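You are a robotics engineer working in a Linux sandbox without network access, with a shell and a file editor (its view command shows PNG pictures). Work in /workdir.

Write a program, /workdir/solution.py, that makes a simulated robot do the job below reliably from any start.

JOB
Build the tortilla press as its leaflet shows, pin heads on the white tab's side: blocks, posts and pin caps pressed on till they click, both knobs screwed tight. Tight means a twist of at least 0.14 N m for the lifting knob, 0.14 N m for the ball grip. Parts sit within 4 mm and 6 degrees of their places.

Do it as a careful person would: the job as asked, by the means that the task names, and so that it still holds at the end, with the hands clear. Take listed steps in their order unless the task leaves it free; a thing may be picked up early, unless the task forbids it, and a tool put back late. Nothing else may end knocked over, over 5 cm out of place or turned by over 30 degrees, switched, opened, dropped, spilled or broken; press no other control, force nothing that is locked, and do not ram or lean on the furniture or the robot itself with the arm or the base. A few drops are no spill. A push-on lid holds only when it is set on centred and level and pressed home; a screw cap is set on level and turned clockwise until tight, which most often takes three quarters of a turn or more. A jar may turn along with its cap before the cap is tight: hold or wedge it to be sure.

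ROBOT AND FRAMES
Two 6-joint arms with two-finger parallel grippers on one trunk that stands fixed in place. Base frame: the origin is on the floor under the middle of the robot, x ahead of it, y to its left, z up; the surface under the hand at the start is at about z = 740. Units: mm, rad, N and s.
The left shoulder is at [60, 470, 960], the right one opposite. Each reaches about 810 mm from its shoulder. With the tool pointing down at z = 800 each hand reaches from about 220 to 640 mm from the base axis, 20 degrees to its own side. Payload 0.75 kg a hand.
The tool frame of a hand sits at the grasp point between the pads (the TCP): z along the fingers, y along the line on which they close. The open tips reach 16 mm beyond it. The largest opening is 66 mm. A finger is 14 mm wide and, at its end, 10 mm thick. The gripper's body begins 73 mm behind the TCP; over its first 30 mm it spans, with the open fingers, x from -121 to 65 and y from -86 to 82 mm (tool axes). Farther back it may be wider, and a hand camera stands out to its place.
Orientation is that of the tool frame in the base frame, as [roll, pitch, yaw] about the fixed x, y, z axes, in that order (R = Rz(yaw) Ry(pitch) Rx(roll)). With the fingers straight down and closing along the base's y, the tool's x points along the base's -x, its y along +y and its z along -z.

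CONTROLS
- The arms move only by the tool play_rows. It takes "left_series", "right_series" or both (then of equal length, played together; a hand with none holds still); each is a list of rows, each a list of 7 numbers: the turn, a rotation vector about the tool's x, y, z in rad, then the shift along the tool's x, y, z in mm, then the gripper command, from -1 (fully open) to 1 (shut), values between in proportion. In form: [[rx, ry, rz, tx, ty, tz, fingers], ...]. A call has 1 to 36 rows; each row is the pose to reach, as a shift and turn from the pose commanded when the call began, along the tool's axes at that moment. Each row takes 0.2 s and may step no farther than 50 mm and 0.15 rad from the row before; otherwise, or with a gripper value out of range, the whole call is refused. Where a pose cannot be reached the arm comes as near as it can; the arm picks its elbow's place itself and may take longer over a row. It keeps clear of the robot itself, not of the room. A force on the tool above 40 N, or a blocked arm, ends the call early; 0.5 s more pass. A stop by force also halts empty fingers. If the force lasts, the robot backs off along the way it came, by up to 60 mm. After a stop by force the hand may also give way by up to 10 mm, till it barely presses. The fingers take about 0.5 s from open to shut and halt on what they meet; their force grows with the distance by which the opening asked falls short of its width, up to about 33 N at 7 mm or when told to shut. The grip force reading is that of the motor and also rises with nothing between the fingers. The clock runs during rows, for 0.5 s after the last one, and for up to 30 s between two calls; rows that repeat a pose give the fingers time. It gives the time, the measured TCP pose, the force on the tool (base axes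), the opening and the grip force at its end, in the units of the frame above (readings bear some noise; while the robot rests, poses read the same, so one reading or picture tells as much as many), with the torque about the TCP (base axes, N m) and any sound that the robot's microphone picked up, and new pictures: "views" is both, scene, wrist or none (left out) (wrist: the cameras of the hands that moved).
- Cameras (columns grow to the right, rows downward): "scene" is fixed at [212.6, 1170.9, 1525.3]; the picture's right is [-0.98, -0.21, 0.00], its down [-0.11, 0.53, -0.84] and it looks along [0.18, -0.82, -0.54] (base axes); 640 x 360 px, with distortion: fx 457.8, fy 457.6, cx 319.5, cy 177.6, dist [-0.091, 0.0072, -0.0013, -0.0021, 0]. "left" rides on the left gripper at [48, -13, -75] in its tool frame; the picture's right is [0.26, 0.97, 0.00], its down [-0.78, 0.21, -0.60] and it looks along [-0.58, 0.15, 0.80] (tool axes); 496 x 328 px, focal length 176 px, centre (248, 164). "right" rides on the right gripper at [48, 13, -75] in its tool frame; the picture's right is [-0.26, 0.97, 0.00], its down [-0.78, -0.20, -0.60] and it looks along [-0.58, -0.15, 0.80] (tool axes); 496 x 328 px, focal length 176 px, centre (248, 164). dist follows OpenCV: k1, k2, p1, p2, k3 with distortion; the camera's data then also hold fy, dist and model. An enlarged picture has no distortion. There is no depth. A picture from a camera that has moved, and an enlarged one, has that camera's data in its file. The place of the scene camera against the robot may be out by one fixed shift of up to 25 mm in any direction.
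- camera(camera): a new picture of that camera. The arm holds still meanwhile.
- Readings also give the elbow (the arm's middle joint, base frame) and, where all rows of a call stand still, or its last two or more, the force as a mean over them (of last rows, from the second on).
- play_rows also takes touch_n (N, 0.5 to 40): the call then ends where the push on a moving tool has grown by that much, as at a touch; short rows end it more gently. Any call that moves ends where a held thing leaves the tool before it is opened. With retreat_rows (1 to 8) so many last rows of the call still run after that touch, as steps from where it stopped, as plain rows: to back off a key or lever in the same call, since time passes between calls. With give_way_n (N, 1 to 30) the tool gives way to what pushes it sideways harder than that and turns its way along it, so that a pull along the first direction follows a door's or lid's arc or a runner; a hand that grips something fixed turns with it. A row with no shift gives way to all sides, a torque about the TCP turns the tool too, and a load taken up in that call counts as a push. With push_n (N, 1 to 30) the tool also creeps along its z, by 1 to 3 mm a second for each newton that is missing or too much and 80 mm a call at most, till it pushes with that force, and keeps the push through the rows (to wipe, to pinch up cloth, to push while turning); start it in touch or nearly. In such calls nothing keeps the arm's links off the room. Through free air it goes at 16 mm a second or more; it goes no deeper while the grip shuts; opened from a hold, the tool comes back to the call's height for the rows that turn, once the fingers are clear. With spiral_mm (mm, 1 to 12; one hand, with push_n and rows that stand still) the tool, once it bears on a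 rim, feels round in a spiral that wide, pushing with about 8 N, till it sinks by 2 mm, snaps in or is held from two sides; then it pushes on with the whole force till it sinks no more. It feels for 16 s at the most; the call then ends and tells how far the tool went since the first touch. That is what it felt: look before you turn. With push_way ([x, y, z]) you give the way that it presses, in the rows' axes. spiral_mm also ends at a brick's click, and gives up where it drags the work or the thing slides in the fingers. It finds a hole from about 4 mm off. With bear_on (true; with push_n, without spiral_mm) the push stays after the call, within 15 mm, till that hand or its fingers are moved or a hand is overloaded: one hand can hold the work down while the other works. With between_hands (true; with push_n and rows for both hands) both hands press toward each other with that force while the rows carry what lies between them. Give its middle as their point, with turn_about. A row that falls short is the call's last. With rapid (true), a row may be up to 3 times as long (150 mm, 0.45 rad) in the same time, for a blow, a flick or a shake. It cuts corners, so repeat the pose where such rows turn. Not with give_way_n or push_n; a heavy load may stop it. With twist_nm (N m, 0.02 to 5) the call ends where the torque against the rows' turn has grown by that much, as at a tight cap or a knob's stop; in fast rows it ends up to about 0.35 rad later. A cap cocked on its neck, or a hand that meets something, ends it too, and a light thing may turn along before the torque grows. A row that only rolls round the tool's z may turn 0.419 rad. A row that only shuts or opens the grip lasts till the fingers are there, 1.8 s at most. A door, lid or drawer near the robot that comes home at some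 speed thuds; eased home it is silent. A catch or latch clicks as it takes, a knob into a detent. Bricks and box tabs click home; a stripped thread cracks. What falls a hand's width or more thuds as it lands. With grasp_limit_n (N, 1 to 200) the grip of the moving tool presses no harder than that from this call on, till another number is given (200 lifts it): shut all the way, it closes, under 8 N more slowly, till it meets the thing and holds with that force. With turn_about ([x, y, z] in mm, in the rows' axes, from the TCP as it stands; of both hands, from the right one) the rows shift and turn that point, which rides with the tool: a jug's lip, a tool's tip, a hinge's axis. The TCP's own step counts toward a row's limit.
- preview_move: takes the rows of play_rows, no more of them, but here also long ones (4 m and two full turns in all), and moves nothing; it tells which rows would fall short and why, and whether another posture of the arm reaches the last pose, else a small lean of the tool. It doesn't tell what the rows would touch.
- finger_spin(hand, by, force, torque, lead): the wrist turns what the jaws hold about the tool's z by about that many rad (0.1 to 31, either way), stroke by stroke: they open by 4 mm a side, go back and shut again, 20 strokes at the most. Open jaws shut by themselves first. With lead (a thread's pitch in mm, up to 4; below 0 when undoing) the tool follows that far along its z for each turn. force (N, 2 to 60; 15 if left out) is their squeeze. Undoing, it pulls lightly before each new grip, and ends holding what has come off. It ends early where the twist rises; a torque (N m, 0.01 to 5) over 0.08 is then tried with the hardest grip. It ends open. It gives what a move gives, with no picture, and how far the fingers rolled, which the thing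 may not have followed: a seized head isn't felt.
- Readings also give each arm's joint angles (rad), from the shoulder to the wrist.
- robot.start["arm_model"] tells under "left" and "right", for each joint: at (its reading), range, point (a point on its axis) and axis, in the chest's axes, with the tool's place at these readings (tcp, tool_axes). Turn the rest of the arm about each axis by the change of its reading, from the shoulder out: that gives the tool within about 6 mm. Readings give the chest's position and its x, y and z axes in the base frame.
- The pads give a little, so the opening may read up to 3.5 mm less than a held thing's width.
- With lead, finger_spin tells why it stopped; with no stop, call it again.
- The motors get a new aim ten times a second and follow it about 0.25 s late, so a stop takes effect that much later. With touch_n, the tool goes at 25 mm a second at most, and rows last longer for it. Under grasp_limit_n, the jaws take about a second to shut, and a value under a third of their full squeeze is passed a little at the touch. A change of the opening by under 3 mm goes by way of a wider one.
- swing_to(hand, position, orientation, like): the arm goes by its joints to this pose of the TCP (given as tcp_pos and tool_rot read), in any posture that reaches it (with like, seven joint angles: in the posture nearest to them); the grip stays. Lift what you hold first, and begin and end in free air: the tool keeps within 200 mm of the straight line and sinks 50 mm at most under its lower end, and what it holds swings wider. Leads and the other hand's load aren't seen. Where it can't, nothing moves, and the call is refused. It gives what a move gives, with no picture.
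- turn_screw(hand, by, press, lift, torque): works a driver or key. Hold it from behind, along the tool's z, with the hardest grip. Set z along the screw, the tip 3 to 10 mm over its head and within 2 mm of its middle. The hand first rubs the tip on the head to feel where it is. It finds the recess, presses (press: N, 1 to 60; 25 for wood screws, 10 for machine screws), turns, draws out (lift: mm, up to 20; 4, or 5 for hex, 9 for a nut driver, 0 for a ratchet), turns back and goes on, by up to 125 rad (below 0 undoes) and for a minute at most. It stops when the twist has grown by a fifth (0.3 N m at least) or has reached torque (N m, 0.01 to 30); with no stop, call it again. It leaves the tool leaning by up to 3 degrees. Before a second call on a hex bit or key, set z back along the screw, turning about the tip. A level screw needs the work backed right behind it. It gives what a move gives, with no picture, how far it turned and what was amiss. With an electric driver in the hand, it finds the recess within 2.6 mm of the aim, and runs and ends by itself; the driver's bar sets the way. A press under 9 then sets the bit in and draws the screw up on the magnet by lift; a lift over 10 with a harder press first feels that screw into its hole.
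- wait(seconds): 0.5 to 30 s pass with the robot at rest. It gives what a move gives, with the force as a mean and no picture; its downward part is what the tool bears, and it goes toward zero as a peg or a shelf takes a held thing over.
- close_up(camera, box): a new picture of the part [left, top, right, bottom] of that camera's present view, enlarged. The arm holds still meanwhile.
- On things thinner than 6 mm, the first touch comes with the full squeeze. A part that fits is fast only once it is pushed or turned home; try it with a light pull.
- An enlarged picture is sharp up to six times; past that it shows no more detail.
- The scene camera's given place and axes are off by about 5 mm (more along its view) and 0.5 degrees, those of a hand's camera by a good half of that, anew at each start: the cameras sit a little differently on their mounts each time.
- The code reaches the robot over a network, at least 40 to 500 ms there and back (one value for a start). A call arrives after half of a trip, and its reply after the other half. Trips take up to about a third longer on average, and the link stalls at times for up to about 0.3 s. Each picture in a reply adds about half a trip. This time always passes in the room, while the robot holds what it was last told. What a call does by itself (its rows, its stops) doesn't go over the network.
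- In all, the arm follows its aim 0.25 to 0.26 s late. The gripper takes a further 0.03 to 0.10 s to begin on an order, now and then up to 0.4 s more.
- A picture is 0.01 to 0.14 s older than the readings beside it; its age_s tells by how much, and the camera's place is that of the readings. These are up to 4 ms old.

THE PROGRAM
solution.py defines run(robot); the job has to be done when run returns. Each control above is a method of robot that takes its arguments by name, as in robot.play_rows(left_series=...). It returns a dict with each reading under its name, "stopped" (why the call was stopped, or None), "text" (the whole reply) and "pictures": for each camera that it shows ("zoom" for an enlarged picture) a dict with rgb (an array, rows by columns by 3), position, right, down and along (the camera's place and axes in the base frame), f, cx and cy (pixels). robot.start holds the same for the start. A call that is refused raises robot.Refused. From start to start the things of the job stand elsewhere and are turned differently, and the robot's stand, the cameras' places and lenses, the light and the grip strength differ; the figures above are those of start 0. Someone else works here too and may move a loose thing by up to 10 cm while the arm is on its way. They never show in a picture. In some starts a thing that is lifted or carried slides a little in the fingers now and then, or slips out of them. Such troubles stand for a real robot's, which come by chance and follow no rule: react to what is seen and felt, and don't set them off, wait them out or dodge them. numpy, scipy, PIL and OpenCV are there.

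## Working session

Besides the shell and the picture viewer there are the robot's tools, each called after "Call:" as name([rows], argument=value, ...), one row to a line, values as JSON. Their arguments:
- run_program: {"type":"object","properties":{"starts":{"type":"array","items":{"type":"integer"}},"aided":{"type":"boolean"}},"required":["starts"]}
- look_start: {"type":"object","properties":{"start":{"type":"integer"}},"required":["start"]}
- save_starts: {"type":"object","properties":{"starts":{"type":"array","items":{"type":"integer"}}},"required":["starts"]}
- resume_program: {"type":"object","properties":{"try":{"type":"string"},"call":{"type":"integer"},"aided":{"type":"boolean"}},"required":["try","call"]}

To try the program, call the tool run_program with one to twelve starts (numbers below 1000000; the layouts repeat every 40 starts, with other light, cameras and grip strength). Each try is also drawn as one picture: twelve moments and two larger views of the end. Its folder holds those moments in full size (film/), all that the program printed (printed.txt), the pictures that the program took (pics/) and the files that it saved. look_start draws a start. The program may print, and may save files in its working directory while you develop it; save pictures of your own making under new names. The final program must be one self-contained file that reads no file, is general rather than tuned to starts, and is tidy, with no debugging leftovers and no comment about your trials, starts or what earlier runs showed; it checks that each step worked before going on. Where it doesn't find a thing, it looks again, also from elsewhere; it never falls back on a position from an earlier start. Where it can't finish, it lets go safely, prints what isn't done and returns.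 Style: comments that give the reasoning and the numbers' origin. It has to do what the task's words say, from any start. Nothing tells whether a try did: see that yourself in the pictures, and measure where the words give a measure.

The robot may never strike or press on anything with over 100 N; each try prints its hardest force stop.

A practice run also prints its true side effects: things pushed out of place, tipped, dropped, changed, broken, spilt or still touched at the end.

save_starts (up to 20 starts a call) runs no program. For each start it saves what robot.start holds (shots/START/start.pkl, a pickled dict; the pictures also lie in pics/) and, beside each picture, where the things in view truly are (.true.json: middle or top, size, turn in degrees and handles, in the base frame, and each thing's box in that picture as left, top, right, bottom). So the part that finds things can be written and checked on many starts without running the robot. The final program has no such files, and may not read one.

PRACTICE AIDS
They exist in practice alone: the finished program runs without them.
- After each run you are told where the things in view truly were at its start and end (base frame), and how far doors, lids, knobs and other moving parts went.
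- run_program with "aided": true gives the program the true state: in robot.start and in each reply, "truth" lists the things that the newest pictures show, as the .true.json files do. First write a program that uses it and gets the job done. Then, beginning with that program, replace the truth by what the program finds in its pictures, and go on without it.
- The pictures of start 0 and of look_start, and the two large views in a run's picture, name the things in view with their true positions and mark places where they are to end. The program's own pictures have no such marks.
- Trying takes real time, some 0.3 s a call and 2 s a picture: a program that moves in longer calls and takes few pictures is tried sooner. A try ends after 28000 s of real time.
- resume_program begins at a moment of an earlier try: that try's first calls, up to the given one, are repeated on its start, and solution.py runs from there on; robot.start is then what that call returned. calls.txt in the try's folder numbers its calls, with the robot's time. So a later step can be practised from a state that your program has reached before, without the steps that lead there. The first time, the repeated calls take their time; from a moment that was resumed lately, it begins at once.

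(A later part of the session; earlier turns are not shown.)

Call:
run_program(starts=[101,102,107,109,106,128,145,124,127,80,93,95])

```text
start 101: the program ran to its end; ended at 2024 s after 1065 calls; force stops 0; side effects: none; picture: runs/042_start101/film.png
truly, at the start (base frame, mm): press base middle [386.0, 165.0, 756.0], turned -95.0 degrees; pressing disc middle [518.0, 415.0, 751.0], turned -85.0 degrees; top plate middle [321.0, 404.0, 759.0], turned -96.0 degrees; press lever middle [515.0, 143.0, 756.0], turned -90.0 degrees; long pin middle [479.0, -10.0, 758.0], turned 90.0 degrees; short pin middle [468.0, -44.0, 758.0], turned 90.0 degrees; hinge block middle [371.0, -134.0, 753.0], turned -77.0 degrees; hinge block middle [285.0, -126.0, 753.0], turned 92.0 degrees; lever post middle [358.0, -16.0, 773.0], turned 168.0 degrees; lever post middle [576.0, 53.0, 773.0], turned 119.0 degrees; pin cap middle [475.0, -77.0, 757.0], turned 90.0 degrees; pin cap middle [475.0, -111.0, 757.0], turned 90.0 degrees; lifting knob middle [335.0, -67.0, 750.0], turned -145.0 degrees; ball grip middle [283.0, -46.0, 759.0], turned -115.0 degrees; pin rest middle [475.0, -60.0, 748.0], turned -90.0 degrees; tortilla press leaflet middle [714.0, 87.0, 873.0], turned -92.0 degrees
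truly, at the end (base frame, mm): press base middle [372.0, 122.0, 756.0], turned -53.0 degrees; pressing disc middle [359.0, 112.0, 770.0], turned -53.0 degrees; top plate middle [364.0, 135.0, 783.0], turned -53.0 degrees; press lever middle [366.0, 130.0, 818.0], turned -53.0 degrees; long pin middle [316.0, 195.0, 772.0], turned 127.0 degrees; short pin middle [426.0, 48.0, 811.0], turned 125.0 degrees; hinge block middle [342.0, 214.0, 775.0], turned 127.0 degrees; hinge block middle [293.0, 178.0, 775.0], turned 127.0 degrees; lever post middle [442.0, 60.0, 795.0], turned -55.0 degrees; lever post middle [412.0, 37.0, 795.0], turned 126.0 degrees; pin cap middle [456.0, 69.0, 811.0], turned 125.0 degrees; pin cap middle [354.0, 224.0, 772.0], turned 127.0 degrees; lifting knob middle [356.0, 59.0, 792.0], turned 85.0 degrees; ball grip middle [307.0, 207.0, 842.0], turned 88.0 degrees; mill paddle middle [435.0, 630.0, 786.0], turned 120.0 degrees; sieve disc middle [300.0, 635.0, 751.0], turned 90.0 degrees
push the short pin in: the short pin has popped a post loose on its way in
The tortilla press is built.
calls 1065 clock 2023.6 real 2381 cpu 178

start 102: the program ran to its end; ended at 1710 s after 886 calls; force stops 0; side effects: none; picture: runs/042_start102/film.png
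truly, at the start (base frame, mm): press base middle [383.0, 124.0, 756.0], turned -94.0 degrees; pressing disc middle [570.0, 377.0, 751.0], turned -179.0 degrees; top plate middle [363.0, 360.0, 759.0], turned -98.0 degrees; press lever middle [506.0, 112.0, 756.0], turned -87.0 degrees; long pin middle [547.0, -46.0, 758.0], turned 91.0 degrees; short pin middle [536.0, -80.0, 758.0], turned 91.0 degrees; hinge block middle [292.0, -65.0, 753.0], turned -71.0 degrees; hinge block middle [318.0, -140.0, 753.0], turned -6.0 degrees; lever post middle [450.0, -109.0, 773.0], turned 70.0 degrees; lever post middle [395.0, -31.0, 773.0], turned -158.0 degrees; pin cap middle [544.0, -113.0, 757.0], turned 91.0 degrees; pin cap middle [544.0, -147.0, 757.0], turned 91.0 degrees; lifting knob middle [321.0, -198.0, 750.0], turned 80.0 degrees; ball grip middle [404.0, -188.0, 759.0], turned -5.0 degrees; pin rest middle [544.0, -96.0, 748.0], turned -89.0 degrees
truly, at the end (base frame, mm): press base middle [400.0, 100.0, 756.0], turned -44.0 degrees; pressing disc middle [389.0, 88.0, 770.0], turned -44.0 degrees; top plate middle [389.0, 111.0, 783.0], turned -44.0 degrees; press lever middle [394.0, 106.0, 818.0], turned -44.0 degrees; long pin middle [333.0, 163.0, 772.0], turned 136.0 degrees; short pin middle [466.0, 35.0, 811.0], turned 136.0 degrees; hinge block middle [354.0, 186.0, 775.0], turned 136.0 degrees; hinge block middle [313.0, 142.0, 775.0], turned -44.0 degrees; lever post middle [453.0, 22.0, 795.0], turned 136.0 degrees; lever post middle [479.0, 50.0, 795.0], turned -44.0 degrees; pin cap middle [491.0, 61.0, 811.0], turned 136.0 degrees; pin cap middle [365.0, 197.0, 772.0], turned 136.0 degrees; lifting knob middle [394.0, 35.0, 792.0],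 turned -139.0 degrees; ball grip middle [323.0, 174.0, 842.0], turned -134.0 degrees; sieve disc middle [350.0, 585.0, 751.0], turned 90.0 degrees; mill paddle middle [485.0, 580.0, 786.0], turned 120.0 degrees
The tortilla press is built.
calls 886 clock 1710.0 real 1896 cpu 104

start 107: the program ran to its end; ended at 1850 s after 999 calls; force stops 0; side effects: none; picture: runs/042_start107/film.png
truly, at the start (base frame, mm): press base middle [422.0, 169.0, 756.0], turned -96.0 degrees; pressing disc middle [549.0, 390.0, 751.0], turned -90.0 degrees; top plate middle [376.0, 398.0, 759.0], turned -86.0 degrees; press lever middle [580.0, 177.0, 756.0], turned -105.0 degrees; long pin middle [527.0, 0.0, 758.0], turned 102.0 degrees; short pin middle [524.0, -36.0, 758.0], turned 102.0 degrees; hinge block middle [377.0, -9.0, 753.0], turned -71.0 degrees; hinge block middle [376.0, -69.0, 753.0], turned 152.0 degrees; lever post middle [314.0, -42.0, 773.0], turned -77.0 degrees; lever post middle [403.0, -136.0, 773.0], turned -143.0 degrees; pin cap middle [538.0, -67.0, 757.0], turned 102.0 degrees; pin cap middle [545.0, -100.0, 757.0], turned 102.0 degrees; lifting knob middle [460.0, -168.0, 750.0], turned 170.0 degrees; ball grip middle [297.0, 18.0, 759.0], turned -87.0 degrees; pin rest middle [534.0, -50.0, 748.0], turned -78.0 degrees; tortilla press leaflet middle [758.0, 171.0, 873.0], turned -94.0 degrees
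truly, at the end (base frame, mm): press base middle [404.0, 146.0, 756.0], turned -25.0 degrees; pressing disc middle [398.0, 132.0, 770.0], turned -26.0 degrees; top plate middle [392.0, 153.0, 783.0], turned -25.0 degrees; press lever middle [396.0, 151.0, 818.0], turned -25.0 degrees; long pin middle [321.0, 184.0, 772.0], turned 155.0 degrees; short pin middle [487.0, 105.0, 811.0], turned 155.0 degrees; hinge block middle [334.0, 213.0, 775.0], turned -25.0 degrees; hinge block middle [308.0, 159.0, 775.0], turned 154.0 degrees; lever post middle [495.0, 124.0, 795.0], turned -25.0 degrees; lever post middle [479.0, 90.0, 795.0], turned 155.0 degrees; pin cap middle [503.0, 138.0, 811.0], turned 155.0 degrees; pin cap middle [342.0, 227.0, 772.0], turned 155.0 degrees; lifting knob middle [420.0, 82.0, 792.0], turned 41.0 degrees; ball grip middle [308.0, 193.0, 842.0], turned -103.0 degrees; sieve disc middle [350.0, 635.0, 751.0], turned 90.0 degrees; mill paddle middle [485.0, 630.0, 786.0], turned 120.0 degrees
press post 1 on: the post has slid in the fingers
The tortilla press is built.
calls 999 clock 1850.0 real 2189 cpu 166

start 109: the program ran to its end; ended at 1924 s after 1006 calls; force stops 0; side effects: none; picture: runs/042_start109/film.png
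truly, at the start (base frame, mm): press base middle [425.0, 221.0, 756.0], turned -82.0 degrees; pressing disc middle [529.0, 442.0, 751.0], turned -89.0 degrees; top plate middle [353.0, 478.0, 759.0], turned -86.0 degrees; press lever middle [585.0, 209.0, 756.0], turned -77.0 degrees; long pin middle [547.0, 34.0, 758.0], turned 106.0 degrees; short pin middle [546.0, -1.0, 758.0], turned 107.0 degrees; hinge block middle [296.0, -68.0, 753.0], turned 95.0 degrees; hinge block middle [415.0, 29.0, 753.0], turned 117.0 degrees; lever post middle [300.0, -13.0, 773.0], turned -177.0 degrees; lever post middle [302.0, 50.0, 773.0], turned 101.0 degrees; pin cap middle [563.0, -31.0, 757.0], turned 106.0 degrees; pin cap middle [572.0, -64.0, 757.0], turned 106.0 degrees; lifting knob middle [355.0, -90.0, 750.0], turned 129.0 degrees; ball grip middle [356.0, 38.0, 759.0], turned 116.0 degrees; pin rest middle [558.0, -15.0, 748.0], turned -74.0 degrees
truly, at the end (base frame, mm): press base middle [410.0, 124.0, 756.0], turned -38.0 degrees; pressing disc middle [399.0, 113.0, 770.0], turned -38.0 degrees; top plate middle [396.0, 135.0, 783.0], turned -38.0 degrees; press lever middle [403.0, 130.0, 818.0], turned -38.0 degrees; long pin middle [336.0, 180.0, 772.0], turned 142.0 degrees; short pin middle [482.0, 66.0, 811.0], turned 142.0 degrees; hinge block middle [319.0, 157.0, 775.0], turned -38.0 degrees; hinge block middle [356.0, 204.0, 775.0], turned 142.0 degrees; lever post middle [471.0, 53.0, 795.0], turned -38.0 degrees; lever post middle [494.0, 83.0, 795.0], turned 142.0 degrees; pin cap middle [505.0, 95.0, 811.0], turned 142.0 degrees; pin cap middle [365.0, 218.0, 772.0], turned 142.0 degrees; lifting knob middle [408.0, 59.0, 792.0], turned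 82.0 degrees; ball grip middle [325.0, 190.0, 842.0], turned -165.0 degrees; sieve disc middle [350.0, 685.0, 751.0], turned 90.0 degrees; mill paddle middle [485.0, 680.0, 786.0], turned 120.0 degrees
press cap 2 on: the press has slipped from between the hands
press cap 2 on: the base is not where it was
The tortilla press is built.
calls 1006 clock 1923.6 real 2243 cpu 162

start 106: the program ran to its end; ended at 1693 s after 931 calls; force stops 0; side effects: none; picture: runs/042_start106/film.png
truly, at the start (base frame, mm): press base middle [354.0, 165.0, 756.0], turned -91.0 degrees; pressing disc middle [497.0, 426.0, 751.0], turned -174.0 degrees; top plate middle [313.0, 384.0, 759.0], turned -91.0 degrees; press lever middle [463.0, 159.0, 756.0], turned -87.0 degrees; long pin middle [536.0, -23.0, 758.0], turned 86.0 degrees; short pin middle [522.0, -56.0, 758.0], turned 86.0 degrees; hinge block middle [347.0, -103.0, 753.0], turned 45.0 degrees; hinge block middle [388.0, -27.0, 753.0], turned 79.0 degrees; lever post middle [541.0, 229.0, 773.0], turned 23.0 degrees; lever post middle [552.0, 40.0, 773.0], turned -60.0 degrees; pin cap middle [527.0, -89.0, 757.0], turned 86.0 degrees; pin cap middle [524.0, -123.0, 757.0], turned 86.0 degrees; lifting knob middle [275.0, -79.0, 750.0], turned -156.0 degrees; ball grip middle [308.0, -9.0, 759.0], turned -168.0 degrees; pin rest middle [528.0, -72.0, 748.0], turned -94.0 degrees
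truly, at the end (base frame, mm): press base middle [385.0, 84.0, 756.0], turned -59.0 degrees; pressing disc middle [371.0, 78.0, 770.0], turned -59.0 degrees; top plate middle [376.0, 98.0, 783.0], turned -59.0 degrees; press lever middle [379.0, 95.0, 818.0], turned -60.0 degrees; long pin middle [336.0, 163.0, 772.0], turned 121.0 degrees; short pin middle [431.0, 6.0, 811.0], turned 121.0 degrees; hinge block middle [312.0, 148.0, 775.0], turned -59.0 degrees; hinge block middle [363.0, 179.0, 775.0], turned -59.0 degrees; lever post middle [449.0, 15.0, 795.0], turned 121.0 degrees; lever post middle [416.0, -4.0, 795.0], turned -59.0 degrees; pin cap middle [377.0, 188.0, 772.0], turned 121.0 degrees; lifting knob middle [360.0, 23.0, 792.0], turned -176.0 degrees; ball grip middle [330.0, 179.0, 842.0], turned 173.0 degrees; mill paddle middle [435.0, 630.0, 786.0], turned 120.0 degrees; sieve disc middle [300.0, 635.0, 751.0], turned 90.0 degrees; mill crank middle [535.0, 659.0, 760.0], turned -90.0 degrees
lay the plate on: the plate is not where it was
The tortilla press is built.
calls 931 clock 1692.4 real 1893 cpu 119

start 128: the program ran to its end; ended at 2073 s after 1226 calls; force stops 0; side effects: none; picture: runs/042_start128/film.png
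truly, at the start (base frame, mm): press base middle [357.0, 122.0, 756.0], turned 90.0 degrees; pressing disc middle [536.0, 365.0, 751.0], turned 7.0 degrees; top plate middle [355.0, 385.0, 759.0], turned -84.0 degrees; press lever middle [571.0, 105.0, 756.0], turned -96.0 degrees; long pin middle [549.0, -49.0, 758.0], turned 96.0 degrees; short pin middle [542.0, -84.0, 758.0], turned 96.0 degrees; hinge block middle [319.0, -148.0, 753.0], turned 45.0 degrees; hinge block middle [427.0, -186.0, 753.0], turned -180.0 degrees; lever post middle [482.0, 51.0, 773.0], turned -104.0 degrees; lever post middle [434.0, -97.0, 773.0], turned -90.0 degrees; pin cap middle [552.0, -116.0, 757.0], turned 96.0 degrees; pin cap middle [556.0, -150.0, 757.0], turned 96.0 degrees; lifting knob middle [380.0, -80.0, 750.0], turned 34.0 degrees; ball grip middle [649.0, -183.0, 759.0], turned 100.0 degrees; pin rest middle [551.0, -99.0, 748.0], turned -84.0 degrees; tortilla press leaflet middle [781.0, 82.0, 873.0], turned -90.0 degrees
truly, at the end (base frame, mm): press base middle [364.0, 68.0, 756.0], turned 104.0 degrees; pressing disc middle [381.0, 72.0, 770.0], turned 104.0 degrees; top plate middle [369.0, 54.0, 783.0], turned 104.0 degrees; press lever middle [366.0, 59.0, 818.0], turned 104.0 degrees; long pin middle [388.0, -20.0, 772.0], turned -76.0 degrees; short pin middle [343.0, 158.0, 811.0], turned -76.0 degrees; hinge block middle [358.0, -29.0, 775.0], turned 104.0 degrees; hinge block middle [416.0, -14.0, 775.0], turned 105.0 degrees; lever post middle [323.0, 152.0, 795.0], turned -76.0 degrees; lever post middle [360.0, 161.0, 795.0], turned -76.0 degrees; pin cap middle [342.0, -32.0, 772.0], turned -76.0 degrees; pin cap middle [308.0, 149.0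, 811.0], turned -76.0 degrees; lifting knob middle [406.0, 121.0, 792.0], turned -91.0 degrees; ball grip middle [390.0, -35.0, 842.0], turned 4.0 degrees; sieve disc middle [350.0, 585.0, 751.0], turned 90.0 degrees; mill paddle middle [485.0, 580.0, 786.0], turned 120.0 degrees
press cap 1 on: the press has slipped from between the hands
press cap 1 on: the base is not where it was
press cap 1 on: the base is not where it was
press cap 1 on: the cap doesn't click onto the long pin
The tortilla press is built.
calls 1226 clock 2072.5 real 2428 cpu 216

start 145: the program ran to its end; ended at 1882 s after 1177 calls; force stops 0; side effects: none; picture: runs/042_start145/film.png
truly, at the start (base frame, mm): press base middle [440.0, 203.0, 756.0], turned 96.0 degrees; pressing disc middle [565.0, 481.0, 751.0], turned -87.0 degrees; top plate middle [373.0, 458.0, 759.0], turned 91.0 degrees; press lever middle [550.0, 218.0, 756.0], turned -90.0 degrees; long pin middle [537.0, 39.0, 758.0], turned 85.0 degrees; short pin middle [523.0, 6.0, 758.0], turned 85.0 degrees; hinge block middle [339.0, 57.0, 753.0], turned -177.0 degrees; hinge block middle [534.0, -115.0, 753.0], turned -14.0 degrees; lever post middle [408.0, -91.0, 773.0], turned -134.0 degrees; lever post middle [597.0, 139.0, 773.0], turned 40.0 degrees; pin cap middle [527.0, -28.0, 757.0], turned 85.0 degrees; pin cap middle [525.0, -62.0, 757.0], turned 85.0 degrees; lifting knob middle [347.0, -107.0, 750.0], turned -1.0 degrees; ball grip middle [331.0, -20.0, 759.0], turned -28.0 degrees; pin rest middle [529.0, -11.0, 748.0], turned -95.0 degrees; tortilla press leaflet middle [755.0, 138.0, 873.0], turned -86.0 degrees
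truly, at the end (base frame, mm): press base middle [348.0, 124.0, 756.0], turned 85.0 degrees; pressing disc middle [366.0, 122.0, 770.0], turned 85.0 degrees; top plate middle [347.0, 109.0, 783.0], turned 85.0 degrees; press lever middle [346.0, 113.0, 818.0], turned 85.0 degrees; long pin middle [342.0, 33.0, 772.0], turned -95.0 degrees; short pin middle [357.0, 215.0, 811.0], turned -94.0 degrees; hinge block middle [310.0, 35.0, 775.0], turned -95.0 degrees; hinge block middle [370.0, 30.0, 775.0], turned 85.0 degrees; lever post middle [374.0, 214.0, 795.0], turned 85.0 degrees; lever post middle [336.0, 217.0, 795.0], turned -94.0 degrees; pin cap middle [295.0, 37.0, 772.0], turned -95.0 degrees; pin cap middle [321.0, 217.0, 811.0], turned -94.0 degrees; lifting knob middle [404.0, 160.0, 792.0], turned -62.0 degrees; ball grip middle [337.0, 16.0, 842.0], turned 48.0 degrees; sieve disc middle [350.0, 685.0, 751.0], turned 90.0 degrees; mill paddle middle [485.0, 680.0, 786.0], turned 120.0 degrees
lay the plate on: the plate has slid in the fingers
press cap 2 on: the base is not where it was
The tortilla press is built.
calls 1177 clock 1882.3 real 2304 cpu 162

start 124: the program ran to its end; ended at 2595 s after 1466 calls; force stops 0; side effects: none; picture: runs/042_start124/film.png
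truly, at the start (base frame, mm): press base middle [428.0, 129.0, 756.0], turned 93.0 degrees; pressing disc middle [561.0, 402.0, 751.0], turned 178.0 degrees; top plate middle [363.0, 374.0, 759.0], turned -80.0 degrees; press lever middle [573.0, 167.0, 756.0], turned -89.0 degrees; long pin middle [501.0, -53.0, 758.0], turned 84.0 degrees; short pin middle [487.0, -85.0, 758.0], turned 84.0 degrees; hinge block middle [371.0, -109.0, 753.0], turned -17.0 degrees; hinge block middle [300.0, -56.0, 753.0], turned -57.0 degrees; lever post middle [619.0, -29.0, 773.0], turned -113.0 degrees; lever post middle [601.0, -198.0, 773.0], turned 90.0 degrees; pin cap middle [490.0, -119.0, 757.0], turned 84.0 degrees; pin cap middle [486.0, -153.0, 757.0], turned 84.0 degrees; lifting knob middle [292.0, 2.0, 750.0], turned 50.0 degrees; ball grip middle [361.0, -193.0, 759.0], turned 118.0 degrees; pin rest middle [492.0, -102.0, 748.0], turned -96.0 degrees
truly, at the end (base frame, mm): press base middle [328.0, 3.0, 756.0], turned 67.0 degrees; pressing disc middle [345.0, -5.0, 770.0], turned 67.0 degrees; top plate middle [323.0, -13.0, 783.0], turned 66.0 degrees; press lever middle [353.0, -60.0, 797.0], turned 24.0 degrees; long pin middle [294.0, -83.0, 772.0], turned -114.0 degrees; short pin middle [446.0, -16.0, 779.0], turned -138.0 degrees; hinge block middle [320.0, -94.0, 775.0], turned -114.0 degrees; hinge block middle [265.0, -71.0, 775.0], turned -113.0 degrees; lever post middle [463.0, 38.0, 765.0], turned -74.0 degrees; lever post middle [457.0, -6.0, 758.0], turned -32.0 degrees; pin cap middle [251.0, -64.0, 772.0], turned -114.0 degrees; pin cap middle [638.0, -40.0, 747.0], turned -117.0 degrees; lifting knob middle [393.0, 18.0, 792.0],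 turned 76.0 degrees; ball grip middle [335.0, -190.0, 759.0], turned 117.0 degrees; sieve disc middle [350.0, 585.0, 751.0], turned 90.0 degrees; mill paddle middle [485.0, 580.0, 786.0], turned 120.0 degrees
lay the disc in: the disc has slid in the fingers
push the long pin in: the base is not where it was
press cap 1 on: no hand can push the long pin
press cap 2 on: the press has slipped from between the hands
press cap 2 on: the base is not where it was
press cap 2 on: the arm was stopped: stopped in row 3 (left hand): the arm was blocked (hand on something outside); the commanded pose is now the measured one
press cap 2 on: a hand can't get to where it was sent
press cap 2 on: the base is not where it was
press cap 2 on: the base is not where it was
press cap 2 on: the fingers missed the plate
press cap 2 on: the base is not where it was
press cap 2 on: the base is not where it was
press cap 2 on: the base is not where it was
press cap 2 on: the base is not where it was
press cap 2 on: the base is not where it was
Not done: press cap 2 on; screw the ball grip tight; make sure of the blocks and posts; set plate and lever straight
calls 1466 clock 2595.1 real 2744 cpu 231

start 127: the program ran to its end; ended at 1598 s after 1049 calls; force stops 0; side effects: none; picture: runs/042_start127/film.png
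truly, at the start (base frame, mm): press base middle [418.0, 113.0, 756.0], turned -92.0 degrees; pressing disc middle [673.0, 372.0, 751.0], turned 87.0 degrees; top plate middle [410.0, 391.0, 759.0], turned -89.0 degrees; press lever middle [556.0, 181.0, 756.0], turned -90.0 degrees; long pin middle [529.0, -60.0, 758.0], turned 90.0 degrees; short pin middle [518.0, -94.0, 758.0], turned 90.0 degrees; hinge block middle [348.0, -51.0, 753.0], turned -12.0 degrees; hinge block middle [289.0, -20.0, 753.0], turned -88.0 degrees; lever post middle [616.0, -126.0, 773.0], turned 54.0 degrees; lever post middle [396.0, -166.0, 773.0], turned 73.0 degrees; pin cap middle [525.0, -127.0, 757.0], turned 90.0 degrees; pin cap middle [525.0, -161.0, 757.0], turned 90.0 degrees; lifting knob middle [361.0, -113.0, 750.0], turned 84.0 degrees; ball grip middle [492.0, -212.0, 759.0], turned 75.0 degrees; pin rest middle [525.0, -110.0, 748.0], turned -90.0 degrees; tortilla press leaflet middle [763.0, 43.0, 873.0], turned -95.0 degrees
truly, at the end (base frame, mm): press base middle [398.0, 149.0, 756.0], turned -36.0 degrees; pressing disc middle [390.0, 136.0, 770.0], turned -36.0 degrees; top plate middle [385.0, 158.0, 783.0], turned -35.0 degrees; press lever middle [440.0, 182.0, 798.0], turned -11.0 degrees; long pin middle [322.0, 202.0, 772.0], turned 144.0 degrees; short pin middle [539.0, 158.0, 791.0], turned 171.0 degrees; hinge block middle [341.0, 227.0, 775.0], turned -36.0 degrees; hinge block middle [306.0, 178.0, 775.0], turned -36.0 degrees; lever post middle [520.0, 146.0, 787.0], turned 172.0 degrees; lever post middle [544.0, 182.0, 773.0], turned -10.0 degrees; pin cap middle [526.0, 215.0, 748.0], turned -10.0 degrees; pin cap middle [525.0, -159.0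, 757.0], turned 90.0 degrees; lifting knob middle [401.0, 83.0, 792.0], turned -91.0 degrees; ball grip middle [492.0, -212.0, 759.0], turned 75.0 degrees; sieve disc middle [350.0, 585.0, 751.0], turned 90.0 degrees; mill paddle middle [485.0, 580.0, 786.0], turned 120.0 degrees
lay the plate on: the plate slipped out of the fingers
lay the plate on: the plate slipped out of the fingers
lay the plate on: the arm was stopped: stopped in row 1 (left hand): the held thing left the tool; the commanded pose is now the measured one
press cap 1 on: a hand can't get to where it was sent
press cap 1 on: something is in the hand's way
press cap 1 on: the cap has slid in the fingers
press cap 1 on: something is in the hand's way
press cap 1 on: something is in the hand's way
press cap 1 on: something is in the hand's way
press cap 1 on: the base is not where it was
press cap 1 on: the base is not where it was
press cap 1 on: the base is not where it was
press cap 1 on: the fingers missed the lever
press cap 1 on: the fingers missed the lever
press cap 1 on: the fingers missed the lever
Not done: press cap 1 on; press cap 2 on; screw the ball grip tight; make sure of the blocks and posts; set plate and lever straight
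calls 1049 clock 1598.0 real 1984 cpu 208

start 80: the program ran to its end; ended at 1684 s after 1063 calls; force stops 0; side effects: none; picture: runs/042_start80/film.png
truly, at the start (base frame, mm): press base middle [390.0, 134.0, 756.0], turned -94.0 degrees; pressing disc middle [525.0, 363.0, 751.0], turned -85.0 degrees; top plate middle [347.0, 360.0, 759.0], turned 88.0 degrees; press lever middle [555.0, 131.0, 756.0], turned -101.0 degrees; long pin middle [533.0, -49.0, 758.0], turned 90.0 degrees; short pin middle [522.0, -83.0, 758.0], turned 90.0 degrees; hinge block middle [651.0, -144.0, 753.0], turned -23.0 degrees; hinge block middle [449.0, -32.0, 753.0], turned 87.0 degrees; lever post middle [401.0, -62.0, 773.0], turned -91.0 degrees; lever post middle [306.0, -100.0, 773.0], turned 25.0 degrees; pin cap middle [529.0, -116.0, 757.0], turned 90.0 degrees; pin cap middle [529.0, -150.0, 757.0], turned 90.0 degrees; lifting knob middle [358.0, -156.0, 750.0], turned 95.0 degrees; ball grip middle [429.0, -183.0, 759.0], turned 23.0 degrees; pin rest middle [529.0, -99.0, 748.0], turned -90.0 degrees
truly, at the end (base frame, mm): press base middle [396.0, 112.0, 756.0], turned -42.0 degrees; pressing disc middle [387.0, 100.0, 770.0], turned -42.0 degrees; top plate middle [385.0, 122.0, 783.0], turned -42.0 degrees; press lever middle [389.0, 118.0, 818.0], turned -42.0 degrees; long pin middle [327.0, 173.0, 772.0], turned 138.0 degrees; short pin middle [464.0, 49.0, 811.0], turned 138.0 degrees; hinge block middle [308.0, 151.0, 775.0], turned 139.0 degrees; hinge block middle [348.0, 196.0, 775.0], turned -42.0 degrees; lever post middle [477.0, 64.0, 795.0], turned -41.0 degrees; lever post middle [452.0, 36.0, 795.0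], turned -43.0 degrees; pin cap middle [490.0, 77.0, 811.0], turned 138.0 degrees; pin cap middle [359.0, 208.0, 772.0], turned 138.0 degrees; lifting knob middle [391.0, 46.0, 792.0], turned 126.0 degrees; ball grip middle [317.0, 183.0, 842.0], turned -54.0 degrees; sieve disc middle [350.0, 585.0, 751.0], turned 90.0 degrees; mill paddle middle [485.0, 580.0, 786.0], turned 120.0 degrees
The tortilla press is built.
calls 1063 clock 1684.1 real 1980 cpu 122

start 93: the program ran to its end; ended at 1609 s after 963 calls; force stops 0; side effects: none; picture: runs/042_start93/film.png
truly, at the start (base frame, mm): press base middle [379.0, 157.0, 756.0], turned -101.0 degrees; pressing disc middle [587.0, 465.0, 751.0], turned 99.0 degrees; top plate middle [365.0, 422.0, 759.0], turned -86.0 degrees; press lever middle [616.0, 63.0, 756.0], turned -94.0 degrees; long pin middle [529.0, -10.0, 758.0], turned 90.0 degrees; short pin middle [518.0, -44.0, 758.0], turned 90.0 degrees; hinge block middle [411.0, -91.0, 753.0], turned 113.0 degrees; hinge block middle [550.0, 106.0, 753.0], turned 84.0 degrees; lever post middle [514.0, 157.0, 773.0], turned -171.0 degrees; lever post middle [312.0, -109.0, 773.0], turned 165.0 degrees; pin cap middle [525.0, -77.0, 757.0], turned 90.0 degrees; pin cap middle [525.0, -111.0, 757.0], turned 90.0 degrees; lifting knob middle [335.0, -166.0, 750.0], turned 28.0 degrees; ball grip middle [537.0, -161.0, 759.0], turned 92.0 degrees; pin rest middle [525.0, -60.0, 748.0], turned -90.0 degrees; tortilla press leaflet middle [777.0, 119.0, 873.0], turned -91.0 degrees
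truly, at the end (base frame, mm): press base middle [394.0, 112.0, 756.0], turned -51.0 degrees; pressing disc middle [383.0, 102.0, 770.0], turned -51.0 degrees; top plate middle [384.0, 124.0, 783.0], turned -51.0 degrees; press lever middle [386.0, 120.0, 818.0], turned -50.0 degrees; long pin middle [334.0, 183.0, 772.0], turned 129.0 degrees; short pin middle [451.0, 40.0, 811.0], turned 129.0 degrees; hinge block middle [312.0, 164.0, 775.0], turned -51.0 degrees; hinge block middle [359.0, 202.0, 775.0], turned -51.0 degrees; lever post middle [467.0, 53.0, 795.0], turned 129.0 degrees; lever post middle [438.0, 29.0, 795.0], turned -51.0 degrees; pin cap middle [479.0, 63.0, 811.0], turned 129.0 degrees; pin cap middle [371.0, 213.0, 772.0], turned 129.0 degrees; lifting knob middle [379.0, 48.0, 792.0], turned 39.0 degrees; ball grip middle [324.0, 195.0, 842.0], turned 84.0 degrees; sieve disc middle [350.0, 635.0, 751.0], turned 90.0 degrees; mill paddle middle [485.0, 630.0, 786.0], turned 120.0 degrees
lay the lever between the posts: the lever has slid in the fingers
The tortilla press is built.
calls 963 clock 1609.0 real 1845 cpu 118

start 95: the program ran to its end; ended at 1668 s after 980 calls; force stops 0; side effects: none; picture: runs/042_start95/film.png
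truly, at the start (base frame, mm): press base middle [352.0, 147.0, 756.0], turned -85.0 degrees; pressing disc middle [505.0, 401.0, 751.0], turned -81.0 degrees; top plate middle [314.0, 388.0, 759.0], turned -81.0 degrees; press lever middle [476.0, 150.0, 756.0], turned -91.0 degrees; long pin middle [479.0, -9.0, 758.0], turned 90.0 degrees; short pin middle [468.0, -43.0, 758.0], turned 90.0 degrees; hinge block middle [351.0, -87.0, 753.0], turned -169.0 degrees; hinge block middle [348.0, -42.0, 753.0], turned -148.0 degrees; lever post middle [584.0, 139.0, 773.0], turned -145.0 degrees; lever post middle [585.0, 79.0, 773.0], turned 166.0 degrees; pin cap middle [475.0, -77.0, 757.0], turned 90.0 degrees; pin cap middle [475.0, -111.0, 757.0], turned 90.0 degrees; lifting knob middle [272.0, -64.0, 750.0], turned 154.0 degrees; ball grip middle [579.0, -60.0, 759.0], turned 14.0 degrees; pin rest middle [475.0, -60.0, 748.0], turned -90.0 degrees
truly, at the end (base frame, mm): press base middle [314.0, -48.0, 756.0], turned -82.0 degrees; pressing disc middle [300.0, -50.0, 770.0], turned -83.0 degrees; top plate middle [313.0, -31.0, 783.0], turned -82.0 degrees; press lever middle [314.0, -38.0, 818.0], turned -82.0 degrees; long pin middle [299.0, 43.0, 772.0], turned 99.0 degrees; short pin middle [326.0, -139.0, 811.0], turned 98.0 degrees; hinge block middle [272.0, 39.0, 775.0], turned 98.0 degrees; hinge block middle [331.0, 47.0, 775.0], turned 99.0 degrees; lever post middle [346.0, -136.0, 795.0], turned -82.0 degrees; lever post middle [309.0, -142.0, 795.0], turned 98.0 degrees; pin cap middle [346.0, 51.0, 772.0], turned 99.0 degrees; pin cap middle [362.0, -134.0, 811.0], turned 98.0 degrees; lifting knob middle [269.0, -94.0, 792.0], turned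 21.0 degrees; ball grip middle [300.0, 58.0, 842.0], turned 71.0 degrees; mill paddle middle [435.0, 630.0, 786.0], turned 120.0 degrees; sieve disc middle [300.0, 635.0, 751.0], turned 90.0 degrees
push the long pin in: the base is not where it was
The tortilla press is built.
calls 980 clock 1668.3 real 1943 cpu 151
```

```bash
cd /workdir; for s in 124 127 109 128; do echo == $s; grep -n 'TROUBLE\|heard: pop\|, pop\|SLIDE\|#### step cap\|thud' runs/042_start$s/trace.txt | cut -c1-290 | head -24; done
```

```text
== 124
243: 215  334.4 #### TROUBLE Trouble('the disc has slid in the fingers') check_load:150 < look_at:258 < line_up:263 < disc:242
526: 303  488.2  SLIDE to [363.2 185.7] 92.8 via [398.2 155.7] [('left', array([128., -45.,  23.]), array([-0.47,  0.  , -0.88]), np.float64(0.2)), ('right', array([-128.,    1.,   23.]), array([ 0.21, -0.12, -0.97]), np.float64(0.1))]
561: 329  579.5 #### TROUBLE Trouble('the base is not where it was') see_work:254 < review:115 < slide_press:462 < pin:296
1017: 678 1204.3 #### step cap
1085: 717 1313.0 #### TROUBLE Trouble('no hand can push the long pin') prod:196 < cap:484
1117: 733 1334.4 #### step cap
1173: 765 1408.4 #### step cap
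1338: 782 1447.8  SLIDE to [362.2   4.8] 81.8 via [377.2  94.8] [('left', array([128., -59.,  23.]), array([-0.21,  0.12, -0.97]), np.float64(0.1)), ('right', array([-128.,  -58.,   23.]), array([ 0.47, -0.  , -0.88]), np.float64(0.3))]
1367: 805 1502.6 #### TROUBLE Trouble('the press has slipped from between the hands') slide:424 < slide_press:461 < cap:475
1444: 844 1567.4 #### step cap
1540: 925 1716.0 #### TROUBLE Trouble('the arm was stopped: stopped in row 3 (left hand): the arm was blocked (hand on something outside); the commanded pose is now the measured one') play:375 < pinch:515 < cap:489
1581: 942 1748.4 #### step cap
1688:1008 1863.1    > play_rows {} heard: pop | stops so far: 1
1700:1014 1874.9   > play_rows {} heard: pop | stops so far: 1
1704:1015 1877.3 #### TROUBLE Trouble("a hand can't get to where it was sent") play:377 < pinch:515 < cap:489
1718:1021 1897.7      > play_rows {} heard: pop | stops so far: 1
2288:1305 2333.7 #### step cap
2304:1314 2361.4     > play_rows {'grasp_limit_n': 12} heard: pop | stops so far: 1
2308:1314 2361.4 #### TROUBLE Trouble('the fingers missed the plate') centre:348 < straighten:289 < cap:470
2451:1383 2467.1 #### step cap
2461:1387 2474.3 #### TROUBLE Trouble('the base is not where it was') see_work:254 < come_down:81 < centre:345 < straighten:289 < cap:470
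2490:1398 2483.7 #### step cap
2526:1416 2520.9 #### TROUBLE Trouble('the base is not where it was') see_work:254 < come_down:81 < centre:345 < straighten:289 < cap:471
2555:1427 2530.2 #### step cap
== 127
246: 214  305.5     > play_rows {} heard: thud | stopped in row 9 (left hand): the held thing left the tool; the commanded pose is now the measured one
249: 214  305.5 #### TROUBLE Trouble('the plate slipped out of the fingers') play:373 < play:222 < follow:225 < travel:110 < go:55 < line_up:262 < plate:258
280: 230  328.4 #### TROUBLE Trouble('the plate slipped out of the fingers') play:373 < play:222 < glide:283 < rise:58 < pick:115 < fetch:167 < bring:207 < plate:254
874: 598  967.3 #### step cap
1027: 598  967.3  SLIDE to [402.2 151.3] -32.2 via [412.2 131.3] [('left', array([-127.,  -58.,   22.]), array([ 0.,  0., -1.]), np.float64(0.0)), ('right', array([125., -63.,  23.]), array([ 0.  ,  0.47, -0.88]), np.float64(0.3))]
1071: 628 1054.0 #### step cap
1131: 676 1154.4    > play_rows {} heard: pop, snap
1139: 682 1165.5   > play_rows {} heard: pop
1142: 683 1167.8 #### TROUBLE Trouble("a hand can't get to where it was sent") play:377 < pinch:515 < cap:489
1153: 689 1181.4      > play_rows {} heard: pop
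1704:1006 1529.6 #### step cap
1717:1013 1547.3 #### TROUBLE Trouble('the fingers missed the lever') centre:348 < straighten:289 < cap:471
1741:1023 1552.0 #### step cap
1754:1030 1569.7 #### TROUBLE Trouble('the fingers missed the lever') centre:348 < straighten:289 < cap:471
1778:1040 1574.5 #### step cap
1791:1047 1592.7 #### TROUBLE Trouble('the fingers missed the lever') centre:348 < straighten:289 < cap:471
== 109
695: 559  973.1 #### step cap
782: 613 1117.2 #### step cap
962: 630 1181.6  SLIDE to [407.3   1.5] -90.7 via [407.3 221.5] [('left', array([-129.,  -58.,   23.]), array([ 0.47, -0.  , -0.88]), np.float64(0.3)), ('right', array([129., -58.,  23.]), array([-0.47,  0.  , -0.88]), np.float64(0.5))]
988: 650 1232.8 #### TROUBLE Trouble('the press has slipped from between the hands') slide:424 < slide_press:461 < cap:475
1062: 685 1285.0 #### step cap
1214: 697 1307.9  SLIDE to [413.1 126.5] -37.2 via [418.1 136.5] [('left', array([-127.,  -58.,   22.]), array([ 0.,  0., -1.]), np.float64(0.0)), ('right', array([125., -63.,  23.]), array([ 0.  ,  0.47, -0.88]), np.float64(0.3))]
1252: 723 1370.5 #### step cap
1383: 830 1574.5    > play_rows {'grasp_limit_n': 8.0} heard: pop, pop
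== 128
898: 681 1111.5 #### step cap
1047: 681 1111.5  SLIDE to [373.4  59.5] 108.2 via [363.4  89.5] [('left', array([128., -59.,  23.]), array([-0.21,  0.12, -0.97]), np.float64(0.1)), ('right', array([-128.,  -58.,   23.]), array([ 0.47, -0.  , -0.88]), np.float64(0.2))]
1072: 700 1178.5 #### TROUBLE Trouble('the press has slipped from between the hands') slide:424 < slide_press:461 < cap:475
1152: 737 1226.0 #### step cap
1300: 737 1226.0  SLIDE to [371.4  62.8] 109.7 via [356.4  62.8] [('left', array([128., -59.,  23.]), array([-0.21,  0.12, -0.97]), np.float64(0.1)), ('right', array([-128.,  -58.,   23.]), array([ 0.47, -0.  , -0.88]), np.float64(0.3))]
1333: 760 1293.2 #### TROUBLE Trouble('the base is not where it was') see_work:254 < review:115 < slide_press:462 < cap:475
1366: 774 1304.3 #### step cap
1452: 843 1427.4 #### TROUBLE Trouble("the cap doesn't click onto the long pin") cap:500
1521: 883 1498.6 #### step cap
1569: 920 1570.8 #### step cap
```

```bash
cd /workdir; cat dev/slides.py | head -30; python3 dev/slides.py 2>&1 | grep "042" | cut -c1-250
```

```text
import re,glob,sys,numpy as np
for f in sorted(glob.glob('/workdir/runs/03[6-9]_*/trace.txt')+glob.glob('/workdir/runs/04*/trace.txt')):
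    L=open(f).read().split('\n')
    for i,l in enumerate(L):
        if ' SLIDE to' in l:
            out=[]; zs=[]
            for m in L[i+1:]:
                if 'pop' in m: out.append('POP')
                if ' both ' in m:
                    a=re.findall(r'array\(\[([^\]]*)\]\)',m); zs.append([float(a[k].split(',')[2]) for k in (1,3)])
                if '#### ' in m: out.append(m.split('####')[1][:70] if 'TROUBLE' in m else 'ok'); break
            a=re.findall(r'array\(\[([^\]]*)\]\)',l); a=[[float(v) for v in x.split(',')] for x in a]
            zs=np.array(zs) if zs else np.zeros((1,2))
            print(f.split('/')[3],re.search(r'to (.*) via',l).group(1),[(int(a[k][1]),round(np.degrees(np.arccos(-a[k+1][2])))) for k in range(0,len(a),2)],'climb',(zs.max(0)-zs[0]).round(1),len(zs),out)
042_start101 [376.5 119.1] -55.7 [(-58, 0), (-59, 14)] climb [1.7 0. ] 6 ['ok']
042_start102 [402.6 105.7] -44.3 [(-58, 0), (-60, 14)] climb [1.9 1.6] 6 ['ok']
042_start106 [381.   87.6] -60.5 [(-58, 0), (-59, 14)] climb [2.8 3.5] 8 ['ok']
042_start107 [437.1 227.9] -66.5 [(-58, 0), (-62, 28)] climb [1.4 7.4] 6 ['ok']
042_start107 [410.4 146.3] -26.8 [(-58, 0), (-52, 42)] climb [2.7 1. ] 8 ['ok']
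042_start109 [407.3   1.5] -90.7 [(-58, 28), (-58, 28)] climb [4.4 6.7] 6 [" TROUBLE Trouble('the press has slipped from between the hands') slide"]
042_start109 [413.1 126.5] -37.2 [(-58, 0), (-63, 28)] climb [2.9 1.6] 6 ['ok']
042_start124 [363.2 185.7] 92.8 [(-45, 28), (1, 14)] climb [0.  3.5] 6 [" TROUBLE Trouble('the base is not where it was') see_work:254 < review"]
042_start124 [362.2   4.8] 81.8 [(-59, 14), (-58, 28)] climb [9.6 3.2] 8 [" TROUBLE Trouble('the press has slipped from between the hands') slide"]
042_start127 [402.2 151.3] -32.2 [(-58, 0), (-63, 28)] climb [1.5 3.6] 8 ['ok']
042_start128 [373.4  59.5] 108.2 [(-59, 14), (-58, 28)] climb [8.5 5.5] 5 [" TROUBLE Trouble('the press has slipped from between the hands') slide"]
042_start128 [371.4  62.8] 109.7 [(-59, 14), (-58, 28)] climb [1.8 8.5] 4 [" TROUBLE Trouble('the base is not where it was') see_work:254 < review"]
042_start145 [347.6   9.8] 94.5 [(-49, 28), (0, 42)] climb [3.  2.6] 10 [" TROUBLE Trouble('the base is not where it was') see_work:254 < review"]
042_start145 [336.7 133.8] 83.4 [(-60, 14), (-59, 14)] climb [0.  2.9] 6 ['ok']
042_start80 [403.  114.3] -43.1 [(-58, 0), (-60, 14)] climb [2.9 2.6] 6 ['ok']
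042_start93 [395.6 117.2] -50.6 [(-58, 0), (-60, 14)] climb [2.2 0.5] 6 ['ok']
042_start95 [345.5  90.5] -104.4 [(58, 0), (45, 28)] climb [1.2 1. ] 6 [" TROUBLE Trouble('the base is not where it was') see_work:254 < review"]
042_start95 [321.1 -44.9] -79.3 [(58, 0), (59, 14)] climb [2.8 0.8] 8 ['ok']
```

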